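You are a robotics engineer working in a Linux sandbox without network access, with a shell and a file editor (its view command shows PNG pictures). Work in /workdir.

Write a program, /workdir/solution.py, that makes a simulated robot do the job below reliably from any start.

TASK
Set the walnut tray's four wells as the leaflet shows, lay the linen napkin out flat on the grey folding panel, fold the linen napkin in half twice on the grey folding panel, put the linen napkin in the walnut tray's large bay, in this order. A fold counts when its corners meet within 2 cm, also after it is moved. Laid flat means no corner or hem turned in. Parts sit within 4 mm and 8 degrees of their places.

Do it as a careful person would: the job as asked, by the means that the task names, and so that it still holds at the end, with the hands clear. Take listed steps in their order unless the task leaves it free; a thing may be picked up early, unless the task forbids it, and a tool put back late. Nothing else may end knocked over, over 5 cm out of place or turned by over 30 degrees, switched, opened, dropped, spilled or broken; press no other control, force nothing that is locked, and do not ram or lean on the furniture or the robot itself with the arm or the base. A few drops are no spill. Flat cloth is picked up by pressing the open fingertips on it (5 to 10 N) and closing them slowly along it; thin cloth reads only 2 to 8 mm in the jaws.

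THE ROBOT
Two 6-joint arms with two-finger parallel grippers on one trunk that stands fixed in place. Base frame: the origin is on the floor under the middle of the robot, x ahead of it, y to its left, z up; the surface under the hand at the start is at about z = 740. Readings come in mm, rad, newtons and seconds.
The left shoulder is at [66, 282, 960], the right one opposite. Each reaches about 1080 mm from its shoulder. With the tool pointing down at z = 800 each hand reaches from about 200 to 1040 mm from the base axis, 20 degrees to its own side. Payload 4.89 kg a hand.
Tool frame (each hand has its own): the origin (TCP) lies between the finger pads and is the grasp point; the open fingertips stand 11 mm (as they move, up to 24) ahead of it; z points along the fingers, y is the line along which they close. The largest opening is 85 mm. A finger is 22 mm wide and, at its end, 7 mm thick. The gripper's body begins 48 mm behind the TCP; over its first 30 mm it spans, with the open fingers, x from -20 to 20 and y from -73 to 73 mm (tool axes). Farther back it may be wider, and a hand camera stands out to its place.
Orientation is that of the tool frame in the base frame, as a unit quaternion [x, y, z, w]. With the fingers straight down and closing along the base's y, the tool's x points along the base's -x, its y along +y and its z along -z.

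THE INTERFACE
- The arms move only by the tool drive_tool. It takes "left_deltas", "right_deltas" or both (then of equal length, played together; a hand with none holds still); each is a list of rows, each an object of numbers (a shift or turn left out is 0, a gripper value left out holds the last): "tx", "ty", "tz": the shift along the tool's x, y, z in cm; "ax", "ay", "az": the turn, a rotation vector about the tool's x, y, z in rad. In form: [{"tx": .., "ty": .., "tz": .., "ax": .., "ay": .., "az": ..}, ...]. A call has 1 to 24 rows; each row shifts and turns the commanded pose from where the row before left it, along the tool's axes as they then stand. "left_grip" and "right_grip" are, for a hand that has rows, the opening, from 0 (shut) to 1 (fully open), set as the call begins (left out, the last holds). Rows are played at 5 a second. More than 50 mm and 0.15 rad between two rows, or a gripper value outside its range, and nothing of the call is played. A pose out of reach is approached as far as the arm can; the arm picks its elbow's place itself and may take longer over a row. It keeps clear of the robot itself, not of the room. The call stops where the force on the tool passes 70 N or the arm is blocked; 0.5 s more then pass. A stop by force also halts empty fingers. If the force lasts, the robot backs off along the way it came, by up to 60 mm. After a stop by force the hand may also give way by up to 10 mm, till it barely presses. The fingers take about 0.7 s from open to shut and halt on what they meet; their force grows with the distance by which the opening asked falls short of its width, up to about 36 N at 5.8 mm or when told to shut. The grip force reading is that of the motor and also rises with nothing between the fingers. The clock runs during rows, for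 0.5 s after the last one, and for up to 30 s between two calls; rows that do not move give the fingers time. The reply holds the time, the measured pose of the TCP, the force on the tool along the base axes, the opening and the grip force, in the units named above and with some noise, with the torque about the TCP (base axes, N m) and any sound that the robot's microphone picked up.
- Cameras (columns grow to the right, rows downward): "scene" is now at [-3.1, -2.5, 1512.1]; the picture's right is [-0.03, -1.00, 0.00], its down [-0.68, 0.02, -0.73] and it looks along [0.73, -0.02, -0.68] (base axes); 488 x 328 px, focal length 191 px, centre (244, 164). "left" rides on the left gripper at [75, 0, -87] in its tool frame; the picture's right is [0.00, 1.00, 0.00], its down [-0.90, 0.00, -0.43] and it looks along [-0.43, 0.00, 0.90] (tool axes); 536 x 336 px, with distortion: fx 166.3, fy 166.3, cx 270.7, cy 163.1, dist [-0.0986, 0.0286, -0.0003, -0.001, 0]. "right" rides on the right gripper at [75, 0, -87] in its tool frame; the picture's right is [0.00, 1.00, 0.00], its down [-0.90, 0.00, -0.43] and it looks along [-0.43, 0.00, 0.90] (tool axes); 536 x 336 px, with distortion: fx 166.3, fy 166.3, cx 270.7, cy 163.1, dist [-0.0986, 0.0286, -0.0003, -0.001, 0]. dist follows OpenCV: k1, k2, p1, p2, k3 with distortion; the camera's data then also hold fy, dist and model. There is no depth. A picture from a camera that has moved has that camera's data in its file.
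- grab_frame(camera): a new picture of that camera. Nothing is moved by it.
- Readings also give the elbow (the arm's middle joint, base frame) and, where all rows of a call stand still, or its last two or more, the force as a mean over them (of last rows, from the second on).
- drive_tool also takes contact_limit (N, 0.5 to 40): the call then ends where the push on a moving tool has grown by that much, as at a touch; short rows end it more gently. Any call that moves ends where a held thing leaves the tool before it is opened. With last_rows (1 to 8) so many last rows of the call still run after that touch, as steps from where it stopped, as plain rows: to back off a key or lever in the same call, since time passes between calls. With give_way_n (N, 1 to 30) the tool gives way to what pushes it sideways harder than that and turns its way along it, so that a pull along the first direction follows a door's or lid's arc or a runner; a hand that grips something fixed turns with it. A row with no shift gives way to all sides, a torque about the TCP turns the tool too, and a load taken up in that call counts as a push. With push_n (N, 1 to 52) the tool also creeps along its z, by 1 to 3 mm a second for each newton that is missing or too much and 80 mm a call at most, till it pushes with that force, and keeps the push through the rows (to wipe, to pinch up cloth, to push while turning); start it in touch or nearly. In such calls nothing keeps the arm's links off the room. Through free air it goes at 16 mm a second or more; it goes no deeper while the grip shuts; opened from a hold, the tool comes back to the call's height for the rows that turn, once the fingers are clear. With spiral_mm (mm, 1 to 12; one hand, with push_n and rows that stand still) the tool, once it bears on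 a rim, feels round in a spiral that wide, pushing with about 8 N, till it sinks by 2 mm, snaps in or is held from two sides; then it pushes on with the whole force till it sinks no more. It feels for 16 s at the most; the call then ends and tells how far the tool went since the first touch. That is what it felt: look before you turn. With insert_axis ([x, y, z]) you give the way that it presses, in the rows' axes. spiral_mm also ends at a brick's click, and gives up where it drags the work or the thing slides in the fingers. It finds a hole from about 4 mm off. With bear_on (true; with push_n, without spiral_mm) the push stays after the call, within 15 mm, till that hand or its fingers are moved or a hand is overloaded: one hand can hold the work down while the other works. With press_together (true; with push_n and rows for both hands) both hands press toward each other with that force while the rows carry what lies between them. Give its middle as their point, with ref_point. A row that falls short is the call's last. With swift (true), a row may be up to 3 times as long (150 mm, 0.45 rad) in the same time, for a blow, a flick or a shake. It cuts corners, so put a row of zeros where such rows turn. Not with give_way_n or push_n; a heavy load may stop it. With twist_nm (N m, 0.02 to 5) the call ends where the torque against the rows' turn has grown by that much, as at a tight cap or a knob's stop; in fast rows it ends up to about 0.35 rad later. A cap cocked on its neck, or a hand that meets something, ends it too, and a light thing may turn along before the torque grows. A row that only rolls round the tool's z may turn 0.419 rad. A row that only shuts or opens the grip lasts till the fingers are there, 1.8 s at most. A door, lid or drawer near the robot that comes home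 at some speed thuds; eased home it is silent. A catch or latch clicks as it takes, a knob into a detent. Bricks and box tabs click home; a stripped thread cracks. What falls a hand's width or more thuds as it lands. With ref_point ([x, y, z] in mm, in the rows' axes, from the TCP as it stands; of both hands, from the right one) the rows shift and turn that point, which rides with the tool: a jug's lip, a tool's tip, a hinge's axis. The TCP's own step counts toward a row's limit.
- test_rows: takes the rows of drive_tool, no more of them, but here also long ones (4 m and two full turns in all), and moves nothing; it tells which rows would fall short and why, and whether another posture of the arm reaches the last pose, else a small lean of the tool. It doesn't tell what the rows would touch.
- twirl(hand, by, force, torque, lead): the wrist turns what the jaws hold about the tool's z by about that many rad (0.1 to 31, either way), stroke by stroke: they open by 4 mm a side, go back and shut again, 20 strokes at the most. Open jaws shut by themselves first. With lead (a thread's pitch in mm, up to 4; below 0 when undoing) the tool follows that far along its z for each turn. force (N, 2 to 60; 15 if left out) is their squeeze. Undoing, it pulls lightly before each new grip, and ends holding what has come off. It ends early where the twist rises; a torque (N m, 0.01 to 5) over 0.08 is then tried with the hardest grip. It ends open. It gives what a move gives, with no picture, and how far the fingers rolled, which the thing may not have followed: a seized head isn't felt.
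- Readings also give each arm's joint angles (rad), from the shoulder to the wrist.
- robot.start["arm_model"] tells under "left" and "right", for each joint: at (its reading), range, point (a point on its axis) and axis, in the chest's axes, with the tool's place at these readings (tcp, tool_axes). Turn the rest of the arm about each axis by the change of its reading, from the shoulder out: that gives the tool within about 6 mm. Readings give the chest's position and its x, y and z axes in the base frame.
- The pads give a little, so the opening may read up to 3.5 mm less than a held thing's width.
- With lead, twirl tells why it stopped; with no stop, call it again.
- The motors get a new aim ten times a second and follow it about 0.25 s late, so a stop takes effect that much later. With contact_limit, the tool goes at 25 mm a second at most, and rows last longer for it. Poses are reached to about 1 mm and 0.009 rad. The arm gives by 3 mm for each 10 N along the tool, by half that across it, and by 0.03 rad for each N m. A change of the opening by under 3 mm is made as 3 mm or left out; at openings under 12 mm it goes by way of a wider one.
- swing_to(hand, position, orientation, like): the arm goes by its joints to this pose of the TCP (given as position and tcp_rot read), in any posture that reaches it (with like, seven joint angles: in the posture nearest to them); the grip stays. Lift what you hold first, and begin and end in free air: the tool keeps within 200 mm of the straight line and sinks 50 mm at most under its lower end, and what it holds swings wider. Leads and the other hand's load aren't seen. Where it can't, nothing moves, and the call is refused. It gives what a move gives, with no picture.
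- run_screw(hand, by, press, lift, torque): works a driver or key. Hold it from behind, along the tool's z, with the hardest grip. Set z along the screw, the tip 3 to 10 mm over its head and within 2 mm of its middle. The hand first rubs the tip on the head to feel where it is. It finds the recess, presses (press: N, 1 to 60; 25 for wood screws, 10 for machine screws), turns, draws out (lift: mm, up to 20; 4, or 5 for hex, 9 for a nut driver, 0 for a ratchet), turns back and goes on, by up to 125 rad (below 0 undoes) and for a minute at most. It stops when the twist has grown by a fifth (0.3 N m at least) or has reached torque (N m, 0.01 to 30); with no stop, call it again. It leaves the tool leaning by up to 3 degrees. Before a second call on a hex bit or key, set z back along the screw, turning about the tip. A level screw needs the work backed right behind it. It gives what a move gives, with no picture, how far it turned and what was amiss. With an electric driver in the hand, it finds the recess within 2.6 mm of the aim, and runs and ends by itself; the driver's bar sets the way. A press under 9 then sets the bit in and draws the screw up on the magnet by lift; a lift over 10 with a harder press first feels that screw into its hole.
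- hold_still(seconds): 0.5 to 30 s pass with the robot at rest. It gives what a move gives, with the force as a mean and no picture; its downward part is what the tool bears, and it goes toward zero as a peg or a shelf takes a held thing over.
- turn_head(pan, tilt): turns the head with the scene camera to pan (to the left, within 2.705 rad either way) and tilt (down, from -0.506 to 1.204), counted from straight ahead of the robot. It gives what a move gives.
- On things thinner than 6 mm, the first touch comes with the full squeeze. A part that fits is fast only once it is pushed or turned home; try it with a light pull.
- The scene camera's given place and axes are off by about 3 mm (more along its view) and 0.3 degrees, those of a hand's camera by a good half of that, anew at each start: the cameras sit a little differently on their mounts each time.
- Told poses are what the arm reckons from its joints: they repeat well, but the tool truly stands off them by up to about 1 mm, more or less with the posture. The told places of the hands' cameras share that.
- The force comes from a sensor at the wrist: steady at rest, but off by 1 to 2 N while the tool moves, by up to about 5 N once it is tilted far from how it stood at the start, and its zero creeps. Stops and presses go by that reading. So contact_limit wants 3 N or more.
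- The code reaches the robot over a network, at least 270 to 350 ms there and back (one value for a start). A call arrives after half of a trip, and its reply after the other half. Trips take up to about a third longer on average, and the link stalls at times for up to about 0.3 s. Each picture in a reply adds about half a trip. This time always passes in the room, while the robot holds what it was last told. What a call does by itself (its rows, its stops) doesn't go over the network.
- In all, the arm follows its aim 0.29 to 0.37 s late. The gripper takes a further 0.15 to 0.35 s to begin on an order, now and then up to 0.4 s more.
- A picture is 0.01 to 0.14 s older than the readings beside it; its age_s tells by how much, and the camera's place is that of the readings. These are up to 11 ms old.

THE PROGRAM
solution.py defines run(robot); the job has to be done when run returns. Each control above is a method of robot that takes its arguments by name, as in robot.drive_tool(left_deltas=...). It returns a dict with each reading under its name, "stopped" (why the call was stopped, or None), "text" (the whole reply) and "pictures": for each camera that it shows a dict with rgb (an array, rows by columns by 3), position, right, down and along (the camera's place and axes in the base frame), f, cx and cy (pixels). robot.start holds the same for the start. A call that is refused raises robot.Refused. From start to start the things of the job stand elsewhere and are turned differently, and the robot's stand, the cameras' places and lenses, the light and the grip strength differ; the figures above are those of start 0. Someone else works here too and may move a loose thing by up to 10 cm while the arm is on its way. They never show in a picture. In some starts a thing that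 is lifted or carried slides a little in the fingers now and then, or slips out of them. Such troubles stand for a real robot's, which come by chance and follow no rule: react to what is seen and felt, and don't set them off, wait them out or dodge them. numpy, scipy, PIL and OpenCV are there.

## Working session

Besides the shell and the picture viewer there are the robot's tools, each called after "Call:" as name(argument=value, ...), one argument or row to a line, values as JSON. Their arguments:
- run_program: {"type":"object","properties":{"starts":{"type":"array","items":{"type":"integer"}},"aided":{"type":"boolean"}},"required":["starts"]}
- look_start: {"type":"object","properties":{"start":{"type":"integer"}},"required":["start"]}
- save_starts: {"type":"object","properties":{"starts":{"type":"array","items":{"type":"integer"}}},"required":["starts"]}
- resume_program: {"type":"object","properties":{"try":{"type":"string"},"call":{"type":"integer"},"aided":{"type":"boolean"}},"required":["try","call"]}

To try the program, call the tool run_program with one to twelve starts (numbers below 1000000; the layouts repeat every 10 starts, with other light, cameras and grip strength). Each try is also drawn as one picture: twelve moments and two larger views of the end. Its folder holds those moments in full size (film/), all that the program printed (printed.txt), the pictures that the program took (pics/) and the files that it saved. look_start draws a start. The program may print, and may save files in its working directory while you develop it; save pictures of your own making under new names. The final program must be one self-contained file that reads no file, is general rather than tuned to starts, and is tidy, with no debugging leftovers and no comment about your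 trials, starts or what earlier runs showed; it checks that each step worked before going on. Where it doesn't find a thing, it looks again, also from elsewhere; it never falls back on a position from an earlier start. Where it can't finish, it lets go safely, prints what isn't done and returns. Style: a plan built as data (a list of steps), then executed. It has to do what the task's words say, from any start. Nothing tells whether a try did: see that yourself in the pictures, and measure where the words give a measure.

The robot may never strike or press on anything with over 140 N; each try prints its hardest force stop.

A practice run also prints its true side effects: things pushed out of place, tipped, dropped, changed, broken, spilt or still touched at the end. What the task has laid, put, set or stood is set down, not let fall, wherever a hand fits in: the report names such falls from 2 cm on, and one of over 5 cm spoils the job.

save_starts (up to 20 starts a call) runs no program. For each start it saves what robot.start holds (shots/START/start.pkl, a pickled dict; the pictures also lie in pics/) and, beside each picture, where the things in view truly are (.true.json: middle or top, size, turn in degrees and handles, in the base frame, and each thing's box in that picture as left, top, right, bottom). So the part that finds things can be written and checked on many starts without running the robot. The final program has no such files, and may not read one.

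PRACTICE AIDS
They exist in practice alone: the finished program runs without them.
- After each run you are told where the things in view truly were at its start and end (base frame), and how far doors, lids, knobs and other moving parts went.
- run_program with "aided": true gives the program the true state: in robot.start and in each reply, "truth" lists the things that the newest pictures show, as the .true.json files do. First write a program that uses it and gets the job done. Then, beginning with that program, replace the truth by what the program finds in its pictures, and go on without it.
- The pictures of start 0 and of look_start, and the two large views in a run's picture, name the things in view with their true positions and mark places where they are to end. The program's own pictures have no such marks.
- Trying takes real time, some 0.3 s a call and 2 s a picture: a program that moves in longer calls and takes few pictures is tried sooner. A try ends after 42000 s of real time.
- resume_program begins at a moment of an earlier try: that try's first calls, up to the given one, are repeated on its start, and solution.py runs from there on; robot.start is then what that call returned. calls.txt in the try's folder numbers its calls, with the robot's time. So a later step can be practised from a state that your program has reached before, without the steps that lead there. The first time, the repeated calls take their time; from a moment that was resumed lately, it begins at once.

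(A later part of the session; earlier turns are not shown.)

```bash
cd /workdir && cat dev/m0.py dev/m1.py
```

```text
import os,re
def variant():
    m=re.search(r'start(\d+)',os.getcwd()); return int(m.group(1)) if m else 0
def nap(rig):
    r=rig.robot.grab_frame(camera='scene'); _take(r.get('truth')); return np.array(TRUTH['linen napkin']['own_corners'])[:,:2]
def state(rig,tag):
    C=nap(rig); n=TRUTH['linen napkin']; K=np.array(n['own_corners'])
    log(tag,str([[int(x) for x in c] for c in K]).replace(' ',''),f"{n['lies_open']:.2f}",n['top_z'],'d',str([round(np.linalg.norm(K[i]-K[j])) for i,j in((0,1),(1,2),(2,3),(3,0),(0,2),(1,3))])); return C
def snap(rig,tag,cams=HANDS):
    for c in cams:
        im=rig.robot.grab_frame(camera=c)['pictures'][c]['rgb']
        cv2.imwrite(f'v_{tag}_{c}.png',(im if c=='scene' else im[::-1,::-1])[...,::-1])
def quad(view,c,half=260,z=743):
    ch=Chart(view,np.array(c)-half,np.array(c)+half,z,1.5); m=ch.largest(ch.orange&~ch.wood|(ch.blue<-.45)&(ch.red>.1),9); pts=ch.xy[m]
    if len(pts)<100: return np.array(c)+75*np.array([[1,-1],[-1,-1],[-1,1],[1,1.]])
    _,_,t=cv2.minAreaRect(pts.astype(np.float32)); t=(t+45)%90-45
    return np.array([pts[np.argmax(pts@toward(t+a))] for a in(-45,-135,135,45)])   # far right, near right, near left, far left
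def topview(rig,tag,c,half=190,z=1100):
    rig.follow([{h:at_height(rig.pose(h),max(840,rig.pose(h).at[2])) for h in HANDS}],step=30)
    rig.travel({LEFT:Pose(np.array([600,330,930.]),tool_axes(0))},grip=85,clear=840)
    rig.travel({RIGHT:vantage(RIGHT,np.array(c)-(.2*(z-740),0),z,0)},grip=85,clear=840)
    v=rig.view(RIGHT); im=top(v,c[0]-half,c[0]+half,c[1]-half,c[1]+half,742,half/190)[...,::-1].copy()
    C=state(rig,tag)
    for i,p in enumerate(C): cv2.circle(im,(int((c[1]+half-p[1])*190/half),int((c[0]+half-p[0])*190/half)),2,[(0,0,255),(0,255,0),(255,0,0),(255,255,255)][i],-1)
    cv2.imwrite(f'v_{tag}_top.png',im)
    Q=quad(v,c); log('   quad',Q); return Q
def tips(rig,h): p=rig.pose(h); return p.at+24*p.axes[:,2]
def tip_pose(xy,height,axes):
    return Pose(point(xy,TABLE+height+11*abs(axes[2,0])+7*abs(axes[2,1]))-24.0*axes[:,2],axes)
def leaning(hand,xy,height,yaw,to=None,least=0):
    to=heading(xy-SHOULDER[hand][:2]) if to is None else to
    for lean in range(int(least),46):
        p=tip_pose(xy,height,tool_axes(yaw,lean,to))
        if reaches(hand,p): break
    else: log('UNREACHABLE',hand,xy,height,yaw)
    return p
def level(hand,xy,yaw,least=0):
    return leaning(hand,xy,0,yaw,yaw if toward(yaw)@(xy-SHOULDER[hand][:2])>0 else yaw+180,least)
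def shifted(p,v): return Pose(p.at+point(np.array(v,float),0.),p.axes)
def pinch(rig,poses,op=36,F=7,inward=None,steps=4):
    hs=list(poses)
    rig.travel({h:raised(p,35) for h,p in poses.items()},grip=op,clear=830)
    rig.follow([{h:raised(p,5) for h,p in poses.items()}],step=20)
    rig.stay(hs,5,push_n=F); z=[rig.pose(h).at[2]-poses[h].at[2] for h in hs]
    if inward is not None:
        for k in range(1,steps):
            rig.follow([{h:shifted(rig.pose(h),inward*op/2/steps*(2 if k==1 else 1)) for h in hs}],grip=op*(1-k/steps),push_n=F,settle=1)
    rig.stay(hs,3,grip=0,push_n=F); rig.stay(hs,1)
    log('pinch',[rig.opening(h) for h in hs],'dz',z,'moved',[rig.pose(h).at-poses[h].at for h in hs])
    return all(.7<rig.opening(h)<14 for h in hs)
def release(rig,hs,op=30,up=45):
    rig.stay(hs,1,grip=op); rig.follow([{h:Pose(rig.pose(h).at-up*rig.pose(h).axes[:,2],rig.pose(h).axes) for h in hs}],step=15)
def edge_pose(hand,xy,out,yaw,op=36,outside=3,least=0):
    return level(hand,xy-(op/2-outside)*out,yaw,least)
def pair(mid,H,w,least=0,turn=0):
    u=toward(90+turn); mid=np.array(mid,float)
    return {LEFT:leaning(LEFT,mid+u*w/2,H,turn-90,turn,least),RIGHT:leaning(RIGHT,mid-u*w/2,H,turn+90,turn,least)}
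def fetch(rig,back=70):
    rig.rest(RIGHT); C=state(rig,'start')
    for _ in range(3):
        A,B=C[1],C[2]
        if A[1]<20: break
        u=unit(B-A); out=across(u); p=A+28*u-back*out; q=p+(np.array([865.,-20])-A)
        P=leaning(LEFT,p,0,-60); Q=leaning(LEFT,q,0,-60)
        rig.travel({LEFT:raised(P,55)},grip=0); rig.move(LEFT,raised(P,14),step=15); rig.stay([LEFT],6,push_n=9); dz=rig.pose(LEFT).at[2]-P.at[2]
        rig.move(LEFT,raised(Q,dz),step=15,push_n=9); log('press',dz,'dragged',rig.pose(LEFT).at-Q.at,rig.force(LEFT)); rig.move(LEFT,raised(rig.pose(LEFT),50),step=25)
        C=state(rig,'slid')
    rig.travel({LEFT:vantage(LEFT,np.array([820,200.]),1020,0)},grip=85); snap(rig,'a0',[LEFT])
def take_corners(rig,y):
    for _ in range(3):
        C=nap(rig); A,B=C[1],C[2]; u=unit(B-A); out=across(u)
        if pinch(rig,{RIGHT:edge_pose(RIGHT,A+14*u,out,heading(u))}): break
        release(rig,[RIGHT])
    q=np.array([880.,y-170]); rig.move(RIGHT,raised(rig.pose(RIGHT),8),leaning(RIGHT,q,8,90),step=20)
    for _ in range(3):
        C=state(rig,'pulled'); A,B=C[1],C[2]; u=unit(B-A); out=across(u)
        if pinch(rig,{LEFT:edge_pose(LEFT,B-14*u,out,heading(-u))}): break
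        release(rig,[LEFT])
    snap(rig,'a1')
def lay(rig,y,V,w=270,x=650):
    m=(tips(rig,LEFT)+tips(rig,RIGHT))[:2]/2; t=heading(tips(rig,LEFT)-tips(rig,RIGHT))-90; w0=gap(tips(rig,LEFT),tips(rig,RIGHT)); log('w0',w0,t)
    rig.follow([{h:raised(rig.pose(h),20) for h in HANDS}],step=12)
    rig.follow([pair(m+(20,0),130,(w+w0)/2,turn=t/2),pair((920,y),310,w),pair((1020,y),305,w)],step=28,settle=8)
    state(rig,'hang')
    path=[((1005,290),(900,258),(840,195),(755,105),(702,50),(672,20),(658,8),(646,4)),
          ((1005,290),(860,255),(800,195),(740,105),(702,50),(672,20),(658,8),(646,4))][V]
    rig.follow([pair((a,y),H,w) for a,H in path],step=16); release(rig,HANDS,36)
def fold1(rig,C,op,lean):
    D,A,B,Cc=C; dl,dr=unit(B-Cc),unit(A-D); L,R=Cc+150*dl,D+150*dr; u=unit(L-R); t=heading(u)-90
    if not pinch(rig,{LEFT:level(LEFT,L-13*u,t-90),RIGHT:level(RIGHT,R+13*u,t+90)},op): raise Trouble('pinch')
    snap(rig,'b0'); m=(L+R)/2; w=gap(L,R)-26; y=m[1]; h=150-op/2
    rig.follow([pair(m,25,w,turn=t),pair(m,h+15,w,turn=t),pair((920,y),h+15,w)],step=18,settle=6); snap(rig,'b1',[LEFT]); state(rig,'hang')
    rig.follow([pair((a,y),H,w,k*lean) for a,H,k in((900,h+6,0),(810,h-24,.3),(760,h-70,.6),(715,20,1),(695,4,1))],step=14)
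    snap(rig,'b2',[LEFT]); release(rig,HANDS,14 if lean else 30)
def fold2(rig,Q,op,bias,stationary=True):
    far=(Q[0]+Q[3])/2; near=(Q[1]+Q[2])/2; out=unit(far-near); t=heading(out); v=across(out)
    if not pinch(rig,{RIGHT:edge_pose(RIGHT,far-bias*v*-1,out,t+90,op)},op,inward=-out if stationary else None): raise Trouble('pinch')
    if not pinch(rig,{LEFT:leaning(LEFT,near+18*out,0,t,t,30)},30): raise Trouble('pinch')
    snap(rig,'c0'); P={h:rig.pose(h) for h in HANDS}; h=135
    at=lambda s,H:{k:raised(shifted(p,s*v),H) for k,p in P.items()}
    rig.follow([at(0,25),at(0,h+18),at(130,h+18)],step=18,settle=6); snap(rig,'c1'); state(rig,'hang')
    rig.follow([at(s,H) for s,H in((110,h+8),(20,h-24),(-30,h-70),(-75,20),(-95,6))],step=14)
    snap(rig,'c2'); release(rig,HANDS,24)
def transfer(rig,Q,op=40):
    t=TRUTH['walnut tray']; tray=Tray(*t['centre'][:2],t['yaw']); bay=tray.place(Tray.BAY_MIDDLE); rig.rest(LEFT)
    u=unit(Q[0]-Q[1]); out=-across(u); yaw=heading(u); mid=(Q[0]+Q[1])/2
    if not pinch(rig,{RIGHT:edge_pose(RIGHT,mid,out,yaw,op,5)},op,inward=-out): return
    snap(rig,'d0',[RIGHT]); m=tips(rig,RIGHT)[:2]
    go=wrapped(min((tray.turn+90*k for k in range(4)),key=lambda a:abs(wrapped(a+90)))); d=toward(go); y1=go+90
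    P=lambda xy,H,yaw: leaning(RIGHT,np.array(xy),H,yaw)
    rig.move(RIGHT,P(m,15,yaw),P(m-15*out,80,yaw),P(m-50*out,160,yaw),step=18,settle=3); snap(rig,'d1',[RIGHT]); state(rig,'hang')
    rig.move(RIGHT,P(bay-150*d,160,y1),step=25,settle=4)
    rig.move(RIGHT,*[P(bay+u*d,H+7,y1) for u,H in((-130,135),(-45,100),(0,62),(40,22),(62,7))],step=14); snap(rig,'d3',[RIGHT]); release(rig,[RIGHT],30)
    topview(rig,'d4',bay,130,1000)

def take_corners(rig,y):
    for _ in range(3):
        C=nap(rig); A,B=C[1],C[2]; u=unit(B-A); out=across(u)
        if pinch(rig,{RIGHT:edge_pose(RIGHT,A+14*u,out,heading(u))}): break
        release(rig,[RIGHT])
    q=np.array([880.,y-145]); rig.move(RIGHT,raised(rig.pose(RIGHT),8),leaning(RIGHT,q,8,90),step=20)
    for _ in range(3):
        C=state(rig,'pulled'); A,B=C[1],C[2]; u=unit(B-A); out=across(u)
        if pinch(rig,{LEFT:edge_pose(LEFT,B-14*u,out,heading(-u))}): break
        release(rig,[LEFT])
    snap(rig,'a1')
def lay(rig,y,V,w=270,x=650):
    m=(tips(rig,LEFT)+tips(rig,RIGHT))[:2]/2; t=heading(tips(rig,LEFT)-tips(rig,RIGHT))-90; w0=gap(tips(rig,LEFT),tips(rig,RIGHT)); log('w0',w0,t)
    rig.follow([{h:raised(rig.pose(h),20) for h in HANDS}],step=12)
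    rig.follow([pair(m+(20,0),130,(w+w0)/2,turn=t/2),pair((900,y),340,w)],step=28,settle=8); state(rig,'hang')
    P=pair((900,y),340,w)
    if V==0: rig.robot.hold_still(seconds=8); state(rig,'hang8')
    if V==1:
        for k in (280,286,274): rig.follow([pair((900,y),340,k)],settle=5); state(rig,f'w{k}'); log(rig.force(LEFT),rig.opening(LEFT),rig.opening(RIGHT))
    if V==2:
        for k in (40,0): rig.follow([{LEFT:raised(P[LEFT],k),RIGHT:raised(P[RIGHT],-k)}],settle=8); state(rig,f'tilt{k}')
    rig.follow([pair((1010,y),305,w)],step=28,settle=8); state(rig,'hang')
    path=((1000,290),(900,258),(840,195),(755,105),(702,50),(672,20),(658,8),(646,4))
    rig.follow([pair((a,y+(max(H-20,0)*.25 if V==3 else 0)*min(1,(1000-a)/100)),H,w) for a,H in path],step=16); release(rig,HANDS,36)
def fold2(rig,Q,F,both,lean=24,op=36):
    far=(Q[0]+Q[3])/2; near=(Q[1]+Q[2])/2; out=unit(far-near); t=heading(out); v=across(out)
    P={RIGHT:level(RIGHT,far-14*out,t),LEFT:leaning(LEFT,near+22*out,0,t,t,lean)}
    if both: ok=pinch(rig,P,op,F)
    else: ok=pinch(rig,{RIGHT:P[RIGHT]},op,F) and pinch(rig,{LEFT:P[LEFT]},op,10)
    if not ok: raise Trouble('pinch')
    snap(rig,'c0'); P={h:rig.pose(h) for h in HANDS}; h=135
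    at=lambda s,H:{k:raised(shifted(p,s*v),H) for k,p in P.items()}
    rig.follow([at(0,25),at(0,h+18),at(130,h+18)],step=18,settle=6); snap(rig,'c1'); state(rig,'hang'); log(rig.opening(LEFT),rig.opening(RIGHT))
    rig.follow([at(s,H) for s,H in((110,h+8),(20,h-24),(-30,h-70),(-75,20),(-95,8))],step=14)
    snap(rig,'c2'); state(rig,'down'); release(rig,HANDS,24)
def transfer(rig,Q,kind,op=36):
    t=TRUTH['walnut tray']; tray=Tray(*t['centre'][:2],t['yaw']); bay=tray.place(Tray.BAY_MIDDLE); rig.rest(LEFT)
    u=unit(Q[0]-Q[1]); out=-across(u); yaw=heading(u); mid=(Q[0]+Q[1])/2
    if kind==0: ok=pinch(rig,{RIGHT:raised(tip_pose(mid-(op/2-5)*out,0,tool_axes(yaw,9,heading(-out))),2)},op,12,inward=-out)
    else: ok=pinch(rig,{RIGHT:raised(tip_pose(mid-(op/2-5)*out,0,tool_axes(yaw,5,heading(-out))),2)},op,22)
    if not ok: return
    snap(rig,'d0',[RIGHT]); m=tips(rig,RIGHT)[:2]; state(rig,'pinched')
    go=wrapped(min((tray.turn+90*k for k in range(4)),key=lambda a:abs(wrapped(a+90)))); d=toward(go); y1=go+90
    P=lambda xy,H,yaw: leaning(RIGHT,np.array(xy),H,yaw)
    rig.move(RIGHT,P(m,15,yaw),P(m-15*out,80,yaw),P(m-50*out,160,yaw),step=18,settle=3); snap(rig,'d1',[RIGHT]); state(rig,'hang')
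    rig.move(RIGHT,P(bay-150*d,160,y1),step=25,settle=4)
    rig.move(RIGHT,*[P(bay+u*d,H+7,y1) for u,H in((-130,135),(-45,100),(0,62),(40,22),(66,7))],step=14); snap(rig,'d3',[RIGHT]); release(rig,[RIGHT],30)
    topview(rig,'d4',bay,130,1000)
def run(robot):
    rig=Rig(robot); y=TRUTH['grey folding panel']['top'][1]+25; V=variant()//10
    fetch(rig,35); take_corners(rig,y); lay(rig,y,V%4); topview(rig,'a3',(785,y))
    fold1(rig,nap(rig),36,0); Q=topview(rig,'b4',(760,y))
    fold2(rig,Q,[18,25][V%2],V//2%2); Q=topview(rig,'c4',(760,y-25),130,1000)
    transfer(rig,Q,V%2)
```

```bash
cd /workdir && cat dev/m3.py dev/m4.py dev/m5.py
```

```text
def tp(xy,H,yaw,side=0,fwd=0,t=0):
    """tips at xy; leaning by side about the closing axis (toward yaw), then by fwd toward t"""
    ax=Rotation.from_rotvec(point(-across(toward(t)),0.)*math.radians(fwd)).as_matrix()@tool_axes(yaw,side)
    return tip_pose(np.array(xy,float),H,ax)
def fit_side(hand,xy,H,yaw,least,fwd=0):
    for s in range(least,46):
        if reaches(hand,tp(xy,H,yaw,s,fwd)): return s
    log('UNREACH',hand,xy); return 45
def fold1x(rig,C,yk,op=56,F=9):
    D,A,B,Cc=C; N,Fa=(A+B)/2,(D+Cc)/2; u=unit(Fa-N); t=heading(u); sl,sr=10,17
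    ol,orr=14+11*math.sin(math.radians(sl))*0,14-5
    if not pinch(rig,{LEFT:tp(N+18*u,0,t,sl),RIGHT:tp(Fa-9*u,0,t,sr)},op,F,0,1): raise Trouble('pinch')
    L,R=(tips(rig,h)[:2] for h in HANDS); w=gap(L,R); h=153-(op-20)/2; x=628+18
    at=lambda y,H:{LEFT:tp((x,y),H,0,sl),RIGHT:tp((x+w,y),H,0,sr)}
    rig.follow([{LEFT:tp(L,H,t,sl),RIGHT:tp(R,H,t,sr)} for H in(25,h+22)]+[at(yk-260,h+22)],step=18,settle=6); state(rig,'hang')
    rig.follow([at(yk+s,H) for s,H in((-245,h+10),(-135,h-26),(-85,h-75),(-35,20),(-15,4))],step=14)
    release(rig,HANDS,30)
def fold2m(rig,Q,op,F,pull):
    R0,L0=(Q[0]+Q[1])/2,(Q[2]+Q[3])/2; u=unit(L0-R0); t=heading(u)-90; s=13
    if not pinch(rig,{LEFT:tp(L0-20*u,0,t-90,s),RIGHT:tp(R0+20*u,0,t+90,s)},op,F,0,1): raise Trouble('pinch')
    snap(rig,'c0'); L,R=(tips(rig,h)[:2] for h in HANDS); w=gap(L,R)+pull; m=(L+R)/2; h=155-(op-20)/2
    at=lambda x,H:{LEFT:tp((x,m[1]+w/2),H,-90,s,max(0,(x-800)/8)),RIGHT:tp((x,m[1]-w/2),H,90,s,max(0,(x-800)/8))}
    rig.follow([at(m[0],25),at(m[0],h+28),at(900,h+28)],step=18,settle=6); snap(rig,'c1',[RIGHT]); state(rig,'hang'); log(rig.opening(LEFT),rig.opening(RIGHT),rig.force(LEFT))
    rig.follow([at(x,H) for x,H in((890,h+14),(785,h-26),(735,h-75),(690,20),(665,8))],step=14)
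    release(rig,HANDS,20)
def fold2o(rig,Q,op,F):
    m=Q.mean(0); t=heading(Q[0]+Q[3]-Q[1]-Q[2]); h=155-(op-20)/2
    if not pinch(rig,{RIGHT:tp(m,0,t+90)},op,F,0,1): raise Trouble('pinch')
    snap(rig,'c0',[RIGHT]); at=lambda x,H:tp((x,m[1]),H,90,0,max(0,(x-800)/8))
    rig.move(RIGHT,at(m[0],25),at(m[0],h+38),at(900,h+38),step=18,settle=6); snap(rig,'c1',[RIGHT]); state(rig,'hang'); log(rig.opening(RIGHT))
    rig.move(RIGHT,*[at(x,H) for x,H in((890,h+24),(785,h-20),(735,h-72),(690,20),(665,8))],step=14)
    release(rig,[RIGHT],24)
def fold2c(rig,Q,op,F,end):
    u=unit(Q[3]-Q[0]); t=heading(u)-90; out=toward(t); back=op/2-5
    L,R=Q[3]-22*u-back*out,Q[0]+16*u-back*out; sl=fit_side(LEFT,L,3,t-90,14); sr=fit_side(RIGHT,R,3,t+90,5)
    if not pinch(rig,{LEFT:tp(L,0,t-90,sl),RIGHT:tp(R,0,t+90,sr)},op,F,0,1): raise Trouble('pinch')
    snap(rig,'c0'); C=nap(rig); w=gap(L,R); un=unit(Q[2]-Q[1]); tn=heading(un)-90
    R1=(C[1]+C[2])/2+16*un+end*toward(tn); L1=R1+w*un
    def at(k,H,f):
        a=t+k*(tn-t); return {LEFT:tp(L+k*(L1-L),H,a-90,sl+k*(14-sl),f,a),RIGHT:tp(R+k*(R1-R),H,a+90,sr+k*(10-sr),f,a)}
    rig.follow([at(*p) for p in((.02,15,2),(.15,62,8),(.35,100,15),(.55,105,25),(.8,70,35))],step=14,settle=2); snap(rig,'c1',[RIGHT]); state(rig,'over'); log(rig.opening(LEFT),rig.opening(RIGHT))
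    rig.follow([at(*p) for p in((.95,30,40),(1,12,40))],step=10); state(rig,'down'); log('tips',tips(rig,RIGHT))
    release(rig,HANDS,14)
def transfer2(rig,Q,kind,op=50,F=20):
    t=TRUTH['walnut tray']; tray=Tray(*t['centre'][:2],t['yaw']); bay=tray.place(Tray.BAY_MIDDLE); rig.rest(LEFT)
    C=nap(rig); k=np.argmin([gap(q,C.mean(0)) for q in Q]); m=Q.mean(0)
    go=wrapped(min((tray.turn+90*k for k in range(4)),key=lambda a:abs(wrapped(a+90))))
    if kind=='corner':
        out=unit(Q[k]-m); p=C.mean(0); p=p+out*(np.max(C@out)-p@out); go-=45
        ramp=((-170,235),(-150,205),(-60,160),(0,105),(55,40),(88,8))
    else:
        a,b=(Q[0],Q[3]) if (k in(0,3))==(kind=='hems') else (Q[1],Q[2])
        out=across(unit(a-b)); out*=np.sign(out@(a-m)); p=(a+b)/2
        if kind=='hems': p=Q[k]+.3*(a+b-2*Q[k]); p=p+out*(np.max(C@out)-p@out)
        ramp=((-160,175),(-140,150),(-45,110),(0,66),(42,22),(66,7))
    side=min((90,-90),key=lambda s:abs(wrapped(heading(out)+s-20))+abs(wrapped(go+s-20))); yaw=heading(out)+side
    if not pinch(rig,{RIGHT:raised(tip_pose(p-(op/2-5)*out,0,tool_axes(yaw,heading((op,4.5)),heading(-out))),3)},op,F,0,1): return
    snap(rig,'d0',[RIGHT]); m=tips(rig,RIGHT)[:2]; d=toward(go); y1=go+side; state(rig,'pinched')
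    P=lambda xy,H,yaw: leaning(RIGHT,np.array(xy),H,yaw); H0=ramp[0][1]+7
    rig.move(RIGHT,P(m,15,yaw),P(m-15*out,H0/2,yaw),P(m-H0/3*out,H0,yaw),step=18,settle=3); snap(rig,'d1',[RIGHT]); state(rig,'hang'); log(rig.opening(RIGHT))
    rig.move(RIGHT,P(bay+ramp[0][0]*d,H0,y1),step=25,settle=4)
    rig.move(RIGHT,*[P(bay+u*d,H+7,y1) for u,H in ramp[1:]],step=14); release(rig,[RIGHT],30)
    topview(rig,'d4',bay,130,1000)
def run(robot):
    rig=Rig(robot); py=TRUTH['grey folding panel']['top'][1]; y=py+25; V=variant()//10; L=variant()%10==4
    fetch(rig,35); take_corners(rig,y); lay(rig,y,9); topview(rig,'a3',(785,y)); yk=min(py+198,30)
    fold1x(rig,nap(rig),yk); Q=topview(rig,'b4',(783,yk-75))
    if V%3==0: fold2m(rig,Q,60,20,[3,8][L])
    if V%3==1: fold2c(rig,Q,[36,48][L],20,12)
    if V%3==2: fold2o(rig,Q,[50,66][L],24)
    Q=topview(rig,'c4',(720,yk-75),130,1000)
    transfer2(rig,Q,['corner','hems'][V%2])

def rel(rig,tag):
    nap(rig); n=TRUTH['linen napkin']; K=np.array(n['own_corners']); o=REF[0]; m=K[[0,2,3]].mean(0); r=K-m
    log(tag,'DABC out/side/z',str([[int(round(p[:2]@o)),int(round(p[:2]@across(o))),int(k[2]-740)] for p,k in zip(r,K)]).replace(' ',''),'top',n['top_z']-740,'max',round(max(np.linalg.norm(a-b) for a in K for b in K)),'2d',round(max(gap(a,b) for a in K for b in K)))
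    return K
REF=[np.array([-1.,0])]
def pinch(rig,poses,op=36,F=7,slow=0,tag=None):
    hs=list(poses)
    rig.travel({h:raised(p,35) for h,p in poses.items()},grip=op,clear=830)
    rig.follow([{h:raised(p,5) for h,p in poses.items()}],step=20)
    if tag: K0=nap(rig)
    rig.stay(hs,6,push_n=F); z=[rig.pose(h).at[2]-poses[h].at[2] for h in hs]
    if F>12: rig.stay(hs,1,grip=16,push_n=F); rig.stay(hs,2,push_n=6); rig.stay(hs,1,grip=0)
    else: rig.stay(hs,3,grip=0,push_n=F)
    rig.stay(hs,1)
    log('pinch',op,F,[rig.opening(h) for h in hs],'dz',z,[rig.pose(h).at[2]-poses[h].at[2] for h in hs],*(['drawn',str((nap(rig)-K0).astype(int).tolist()).replace(' ',''),TRUTH['linen napkin']['top_z']] if tag else []))
    return all(.7<rig.opening(h)<14 for h in hs)
def fold1x(rig,C,yk,op=56,F=9,bias=-2.5):
    D,A,B,Cc=C; N,Fa=(A+B)/2,(D+Cc)/2; u=unit(Fa-N); t=heading(u); sl,sr=10,17; N=N+bias*across(u); Fa=Fa+bias*across(u)
    if not pinch(rig,{LEFT:tp(N+18*u,0,t,sl),RIGHT:tp(Fa-9*u,0,t,sr)},op,F,0,1): raise Trouble('pinch')
    L,R=(tips(rig,h)[:2] for h in HANDS); w=gap(L,R); h=153-(op-20)/2; x=640+18
    at=lambda y,H:{LEFT:tp((x,y),H,0,sl),RIGHT:tp((x+w,y),H,0,sr+3*(H<150))}
    rig.follow([{LEFT:tp(L,H,t,sl),RIGHT:tp(R,H,t,sr)} for H in(25,h+22)]+[at(yk-260,h+22)],step=18,settle=6)
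    rig.follow([at(yk+s,H) for s,H in((-245,h+10),(-135,h-26),(-85,h-75),(-35,20),(-15,4))],step=14)
    release(rig,HANDS,30)
def fold2m(rig,Q,op,F,pull,lean):
    R0,L0=(Q[0]+Q[1])/2,(Q[2]+Q[3])/2; u=unit(L0-R0); t=heading(u)-90; s=13
    if not pinch(rig,{LEFT:tp(L0-20*u,0,t-90,s),RIGHT:tp(R0+20*u,0,t+90,s)},op,F,0,1): raise Trouble('pinch')
    snap(rig,'c0'); L,R=(tips(rig,h)[:2] for h in HANDS); w=gap(L,R)+pull; m=(L+R)/2; h=155-(op-20)/2
    at=lambda x,H,f=0:{LEFT:tp((x,m[1]+w/2),H,-90,s,-f*lean),RIGHT:tp((x,m[1]-w/2),H,90,s,-f*lean)}
    rig.follow([at(m[0],25),at(m[0],h+28),at(540,h+28)],step=18,settle=6); rel(rig,'hang')
    rig.follow([at(775+x,H,f) for x,H,f in((-225,h+14,0),(-120,h-26,.1),(-70,h-75,.5),(-25,20,1),(0,7,1))],step=14); rel(rig,'down')
    release(rig,HANDS,20)
def iron(rig,Q,floor=0):
    o=REF[0]; a,b=sorted(Q,key=lambda q:q@o)[:2]; m=(a+b)/2+12*o; yaw=min((heading(o),heading(-o)),key=lambda y:abs(wrapped(y)))
    for op,s in((60,-25),(60,25)):
        p=level(RIGHT,m+s*across(o),yaw); p=raised(p,floor-24+finger_length(op))
        rig.travel({RIGHT:raised(p,40)},grip=op,clear=810); rig.move(RIGHT,raised(p,10),step=10); rig.stay([RIGHT],5,push_n=7); rig.move(RIGHT,raised(p,40),step=20)
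    rel(rig,'ironed')
def nudge(rig,Q,F,floor=0):
    C=nap(rig); d=(C[[0,2,3]].max(0)+C[[0,2,3]].min(0))/2-C[1]; p=C[1]+45*unit(Q.mean(0)-C[1]); log('want',d@REF[0],d@across(REF[0]))
    P=raised(level(RIGHT,p,0),floor); rig.travel({RIGHT:raised(P,40)},grip=0,clear=810); rig.move(RIGHT,raised(P,14),step=12); rig.stay([RIGHT],6,push_n=F)
    rig.move(RIGHT,shifted(rig.pose(RIGHT),d),step=5,push_n=F); rig.move(RIGHT,raised(rig.pose(RIGHT),40),step=15); rel(rig,'nudged')
def transfer3(rig,Q,op,F,lean):
    t=TRUTH['walnut tray']; tray=Tray(*t['centre'][:2],t['yaw']); bay=tray.place(Tray.BAY_MIDDLE)
    go=wrapped(min((tray.turn+180*k for k in range(2)),key=lambda a:abs(wrapped(a+120))))
    out=-across(unit(Q[3]-Q[0])); p=(Q[0]+Q[3])/2
    ramp=((-160,175,0),(-140,150,0),(-45,110,.1),(0,66,.5),(42,22,1),(62,7,1)); side=90; yaw=heading(out)+side
    if not pinch(rig,{RIGHT:raised(tip_pose(p-(op/2-5)*out,0,tool_axes(yaw,heading((op,4.5)),heading(-out))),3)},op,F,0,1): raise Trouble('p')
    snap(rig,'d0',[RIGHT]); m=tips(rig,RIGHT)[:2]; d=toward(go); y1=go+side; rel(rig,'pinched')
    P=lambda xy,H,yaw,f=0: tp(xy,H,yaw,0,-f*lean,go); H0=ramp[0][1]+7
    rig.move(RIGHT,P(m,15,yaw),P(m-15*out,H0/2,yaw),P(m-H0/3*out,H0,yaw),step=18,settle=3); snap(rig,'d1',[RIGHT]); rel(rig,'hang')
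    rig.move(RIGHT,P(bay+ramp[0][0]*d,H0,y1),step=25,settle=4); REF[0]=-d
    rig.move(RIGHT,*[P(bay+u*d,H+7,y1,f) for u,H,f in ramp[1:]],step=14); rel(rig,'down'); release(rig,[RIGHT],20)
    return bay
def run(robot):
    rig=Rig(robot); py=TRUTH['grey folding panel']['top'][1]; y=py+25; V=variant()//10; L=variant()%10==4
    fetch(rig,35); take_corners(rig,y); lay(rig,y,9); topview(rig,'a3',(785,y)); yk=min(py+198,15)
    fold1x(rig,nap(rig),yk); Q=topview(rig,'b4',(790,yk-75))
    fold2m(rig,Q,[50,60,70][V%3],[16,21][L],4,30); Q=topview(rig,'c4',(720,yk-75),130,1000); rel(rig,'FOLD'); rig.rest(LEFT)
    if V%2: iron(rig,Q)
    nudge(rig,Q,[6,10][L]); Q=topview(rig,'c5',(720,yk-75),130,1000)
    bay=transfer3(rig,Q,[44,56][V//3%2],[16,21][L],35); Q=topview(rig,'d4',bay,130,1000); rel(rig,'TRAY')
    if V%2: iron(rig,Q,7)
    nudge(rig,Q,[6,10][L],7); topview(rig,'d5',bay,130,1000)

EDGE=570.
def fold2m(rig,Q,op,F,pull,lean,bias):
    R0,L0=(Q[0]+Q[1])/2,(Q[2]+Q[3])/2; u=unit(L0-R0); t=heading(u)-90; s=13; R0=R0+bias*toward(t)
    if not pinch(rig,{LEFT:tp(L0-20*u,0,t-90,s),RIGHT:tp(R0+20*u,0,t+90,s)},op,F,0,1): raise Trouble('pinch')
    for k in range(3):
        if rig.opening(RIGHT)<5: break
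        p=rig.pose(RIGHT); rig.stay([RIGHT],1,grip=22); rig.move(RIGHT,shifted(p,(4,0))); rig.stay([RIGHT],2,grip=0); rig.move(RIGHT,p,settle=2); log('again',rig.opening(RIGHT))
    snap(rig,'c0',[RIGHT]); L,R=(tips(rig,h)[:2] for h in HANDS); w=gap(L,R)+pull; m=(L+R)/2; h=155-(op-20)/2
    at=lambda x,H,f=0:{LEFT:tp((x,m[1]+w/2),H,-90,s,-f*lean),RIGHT:tp((x,m[1]-w/2),H,90,s,-f*lean)}
    rig.follow([at(m[0],25),at(m[0],h+28),at(540,h+28)],step=18,settle=6); rel(rig,'hang')
    rig.follow([at(775+x,H,f) for x,H,f in((-225,h+14,0),(-120,h-26,.1),(-70,h-75,.5),(-25,20,1),(0,7,1))],step=14)
    release(rig,HANDS,20)
def slide(rig,p,d,F=7):
    P=tp(p,0,0); rig.travel({RIGHT:raised(P,40)},grip=0,clear=810); rig.move(RIGHT,raised(P,14),step=12); rig.stay([RIGHT],6,push_n=F)
    rig.move(RIGHT,shifted(rig.pose(RIGHT),d),step=10,push_n=F); rig.move(RIGHT,raised(rig.pose(RIGHT),40),step=15)
def free(xy,H,yaw,side,fwd):
    ax=tp(xy,H,yaw,side,fwd).axes; return Pose(point(np.array(xy,float),TABLE+H)-24*ax[:,2],ax)
def edge_grip(rig,poses):
    back={h:Pose(p.at-60*unit(point(p.axes[:,2],0.)),p.axes) for h,p in poses.items()}
    rig.travel(back,grip=85,clear=850); rig.follow([poses],step=15,contact_limit=10); snap(rig,'e%d'%len(poses),list(poses))
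    rig.stay(list(poses),2,grip=0); rig.stay(list(poses),1); log('edge',[rig.opening(h) for h in poses],[rig.force(h) for h in poses])
def fold2s(rig,Q,turn):
    near=(Q[1]+Q[2])/2; slide(rig,near+(95,8),(EDGE-36-Q[1][0],0)); C=state(rig,'slid'); s=13
    yr=C[1:3,1].mean()+20; yl=Q[2][1]-22; bite=EDGE-6-(C[1][0]+C[2][0])/2+2
    at=lambda x,H,f,dy=0:{LEFT:free((x,yl+dy),H,-90,s,f),RIGHT:free((x,yr+dy),H,90,s,f)}
    edge_grip(rig,at(EDGE-6,4,60))
    rig.follow([at(*p) for p in((570,30,55),(600,110,35),(660,230,15),(660,320,0),(565,310,0))],step=22,settle=8); state(rig,'hang')
    rig.follow([at(*p) for p in((576,288,0),(676,256,0),(736,193,5),*turn)],step=16,settle=2); snap(rig,'c1',[RIGHT]); C=state(rig,'half')
    e=(C[0]+C[3])/2; dy=e[1]-(yr-20); x=e[0]+bite
    rig.follow([at(x+51,75,40,dy),at(x+13,34,50,dy)],step=12); C=state(rig,'over'); e=(C[0]+C[3])/2; dy=e[1]-(yr-20); x=e[0]+bite
    rig.follow([at(x,17,50,dy)],step=10); rel(rig,'down'); log('bite',bite)
    release(rig,HANDS,16)
def transfer4(rig,Q,kind):
    t=TRUTH['walnut tray']; tray=Tray(*t['centre'][:2],t['yaw']); bay=tray.place(Tray.BAY_MIDDLE)
    go=wrapped(min((tray.turn+180*k for k in range(2)),key=lambda a:abs(wrapped(a+120))))
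    C=nap(rig); slide(rig,(Q[1]+Q[2])/2+(105,0),(EDGE-40-C[:,0].min(),0)); C=rel(rig,'slid'); yc=C[:,1].mean()
    if kind=='diag':
        yaw,side,x,y=-90,-45,EDGE-10,yc+28; go-=45; ramp=((-170,215,0),(-150,190,0),(-60,148,0),(-5,95,.3),(42,40,1),(66,16,1))
    else:
        yaw,side,x,y=-90,0,EDGE-4,yc+55; ramp=((-160,175,0),(-140,150,0),(-45,110,.1),(-5,68,.5),(30,30,1),(46,15,1))
    edge_grip(rig,{RIGHT:free((x,y),6,yaw,side,60)}); rel(rig,'gripped'); H0=ramp[0][1]+7
    rig.move(RIGHT,free((x+3,y),30,yaw,side,55),free((x+20,y+20*(side!=0)),100,yaw,side*.6,35),free((x+60,y+50*(side!=0)),H0,yaw,0,0),step=18,settle=3); snap(rig,'d1',[RIGHT]); rel(rig,'hang')
    d=toward(go); y1=go+90; P=lambda xy,H,f=0: tp(xy,H-5,y1,0,-f*42,go)
    rig.move(RIGHT,P(bay+ramp[0][0]*d,H0),step=25,settle=4); REF[0]=toward(go+45*(side!=0))
    rig.move(RIGHT,*[P(bay+u*d,H+7,f) for u,H,f in ramp[1:]],step=14); rel(rig,'down'); release(rig,[RIGHT],18)
    return bay
def stretch(rig,by):
    C=nap(rig); u=unit(C[1]-C[3]); P={LEFT:leaning(LEFT,C[3]+40*u,0,-30),RIGHT:leaning(RIGHT,C[1]-50*u,0,60)}
    rig.travel({h:raised(p,40) for h,p in P.items()},grip=0); rig.follow([{h:raised(p,10) for h,p in P.items()}]); rig.stay(HANDS,6,push_n=14)
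    rig.follow([{LEFT:shifted(rig.pose(LEFT),-by*u),RIGHT:shifted(rig.pose(RIGHT),by*u)}],step=2,push_n=14,settle=5); state(rig,'taut'); log(rig.force(RIGHT))
    rig.follow([{h:raised(rig.pose(h),50) for h in HANDS}],step=20); state(rig,'stretched')
def run(robot):
    rig=Rig(robot); py=TRUTH['grey folding panel']['top'][1]; y=py+25; V=variant()//10; L=variant()%10==4
    fetch(rig,35); take_corners(rig,y); lay(rig,y,9); topview(rig,'a3',(785,y)); yk=min(py+198,15)
    if V%6==0: stretch(rig,[6,14][L]); topview(rig,'a4',(785,y))
    fold1x(rig,nap(rig),yk,bias=0); Q=topview(rig,'b4',(790,yk-75))
    if V%2==0: fold2m(rig,Q,60,16,4,30,[4,7][L])
    else: fold2s(rig,Q,[((821,103,15),(769,108,30)),((790,138,15),(760,120,30))][L])
    Q=topview(rig,'c4',(720,yk-75),130,1000); rel(rig,'FOLD'); rig.rest(LEFT)
    bay=transfer4(rig,Q,['diag','diag','mid'][V%3]); Q=topview(rig,'d4',bay,130,1000); rel(rig,'TRAY')
```

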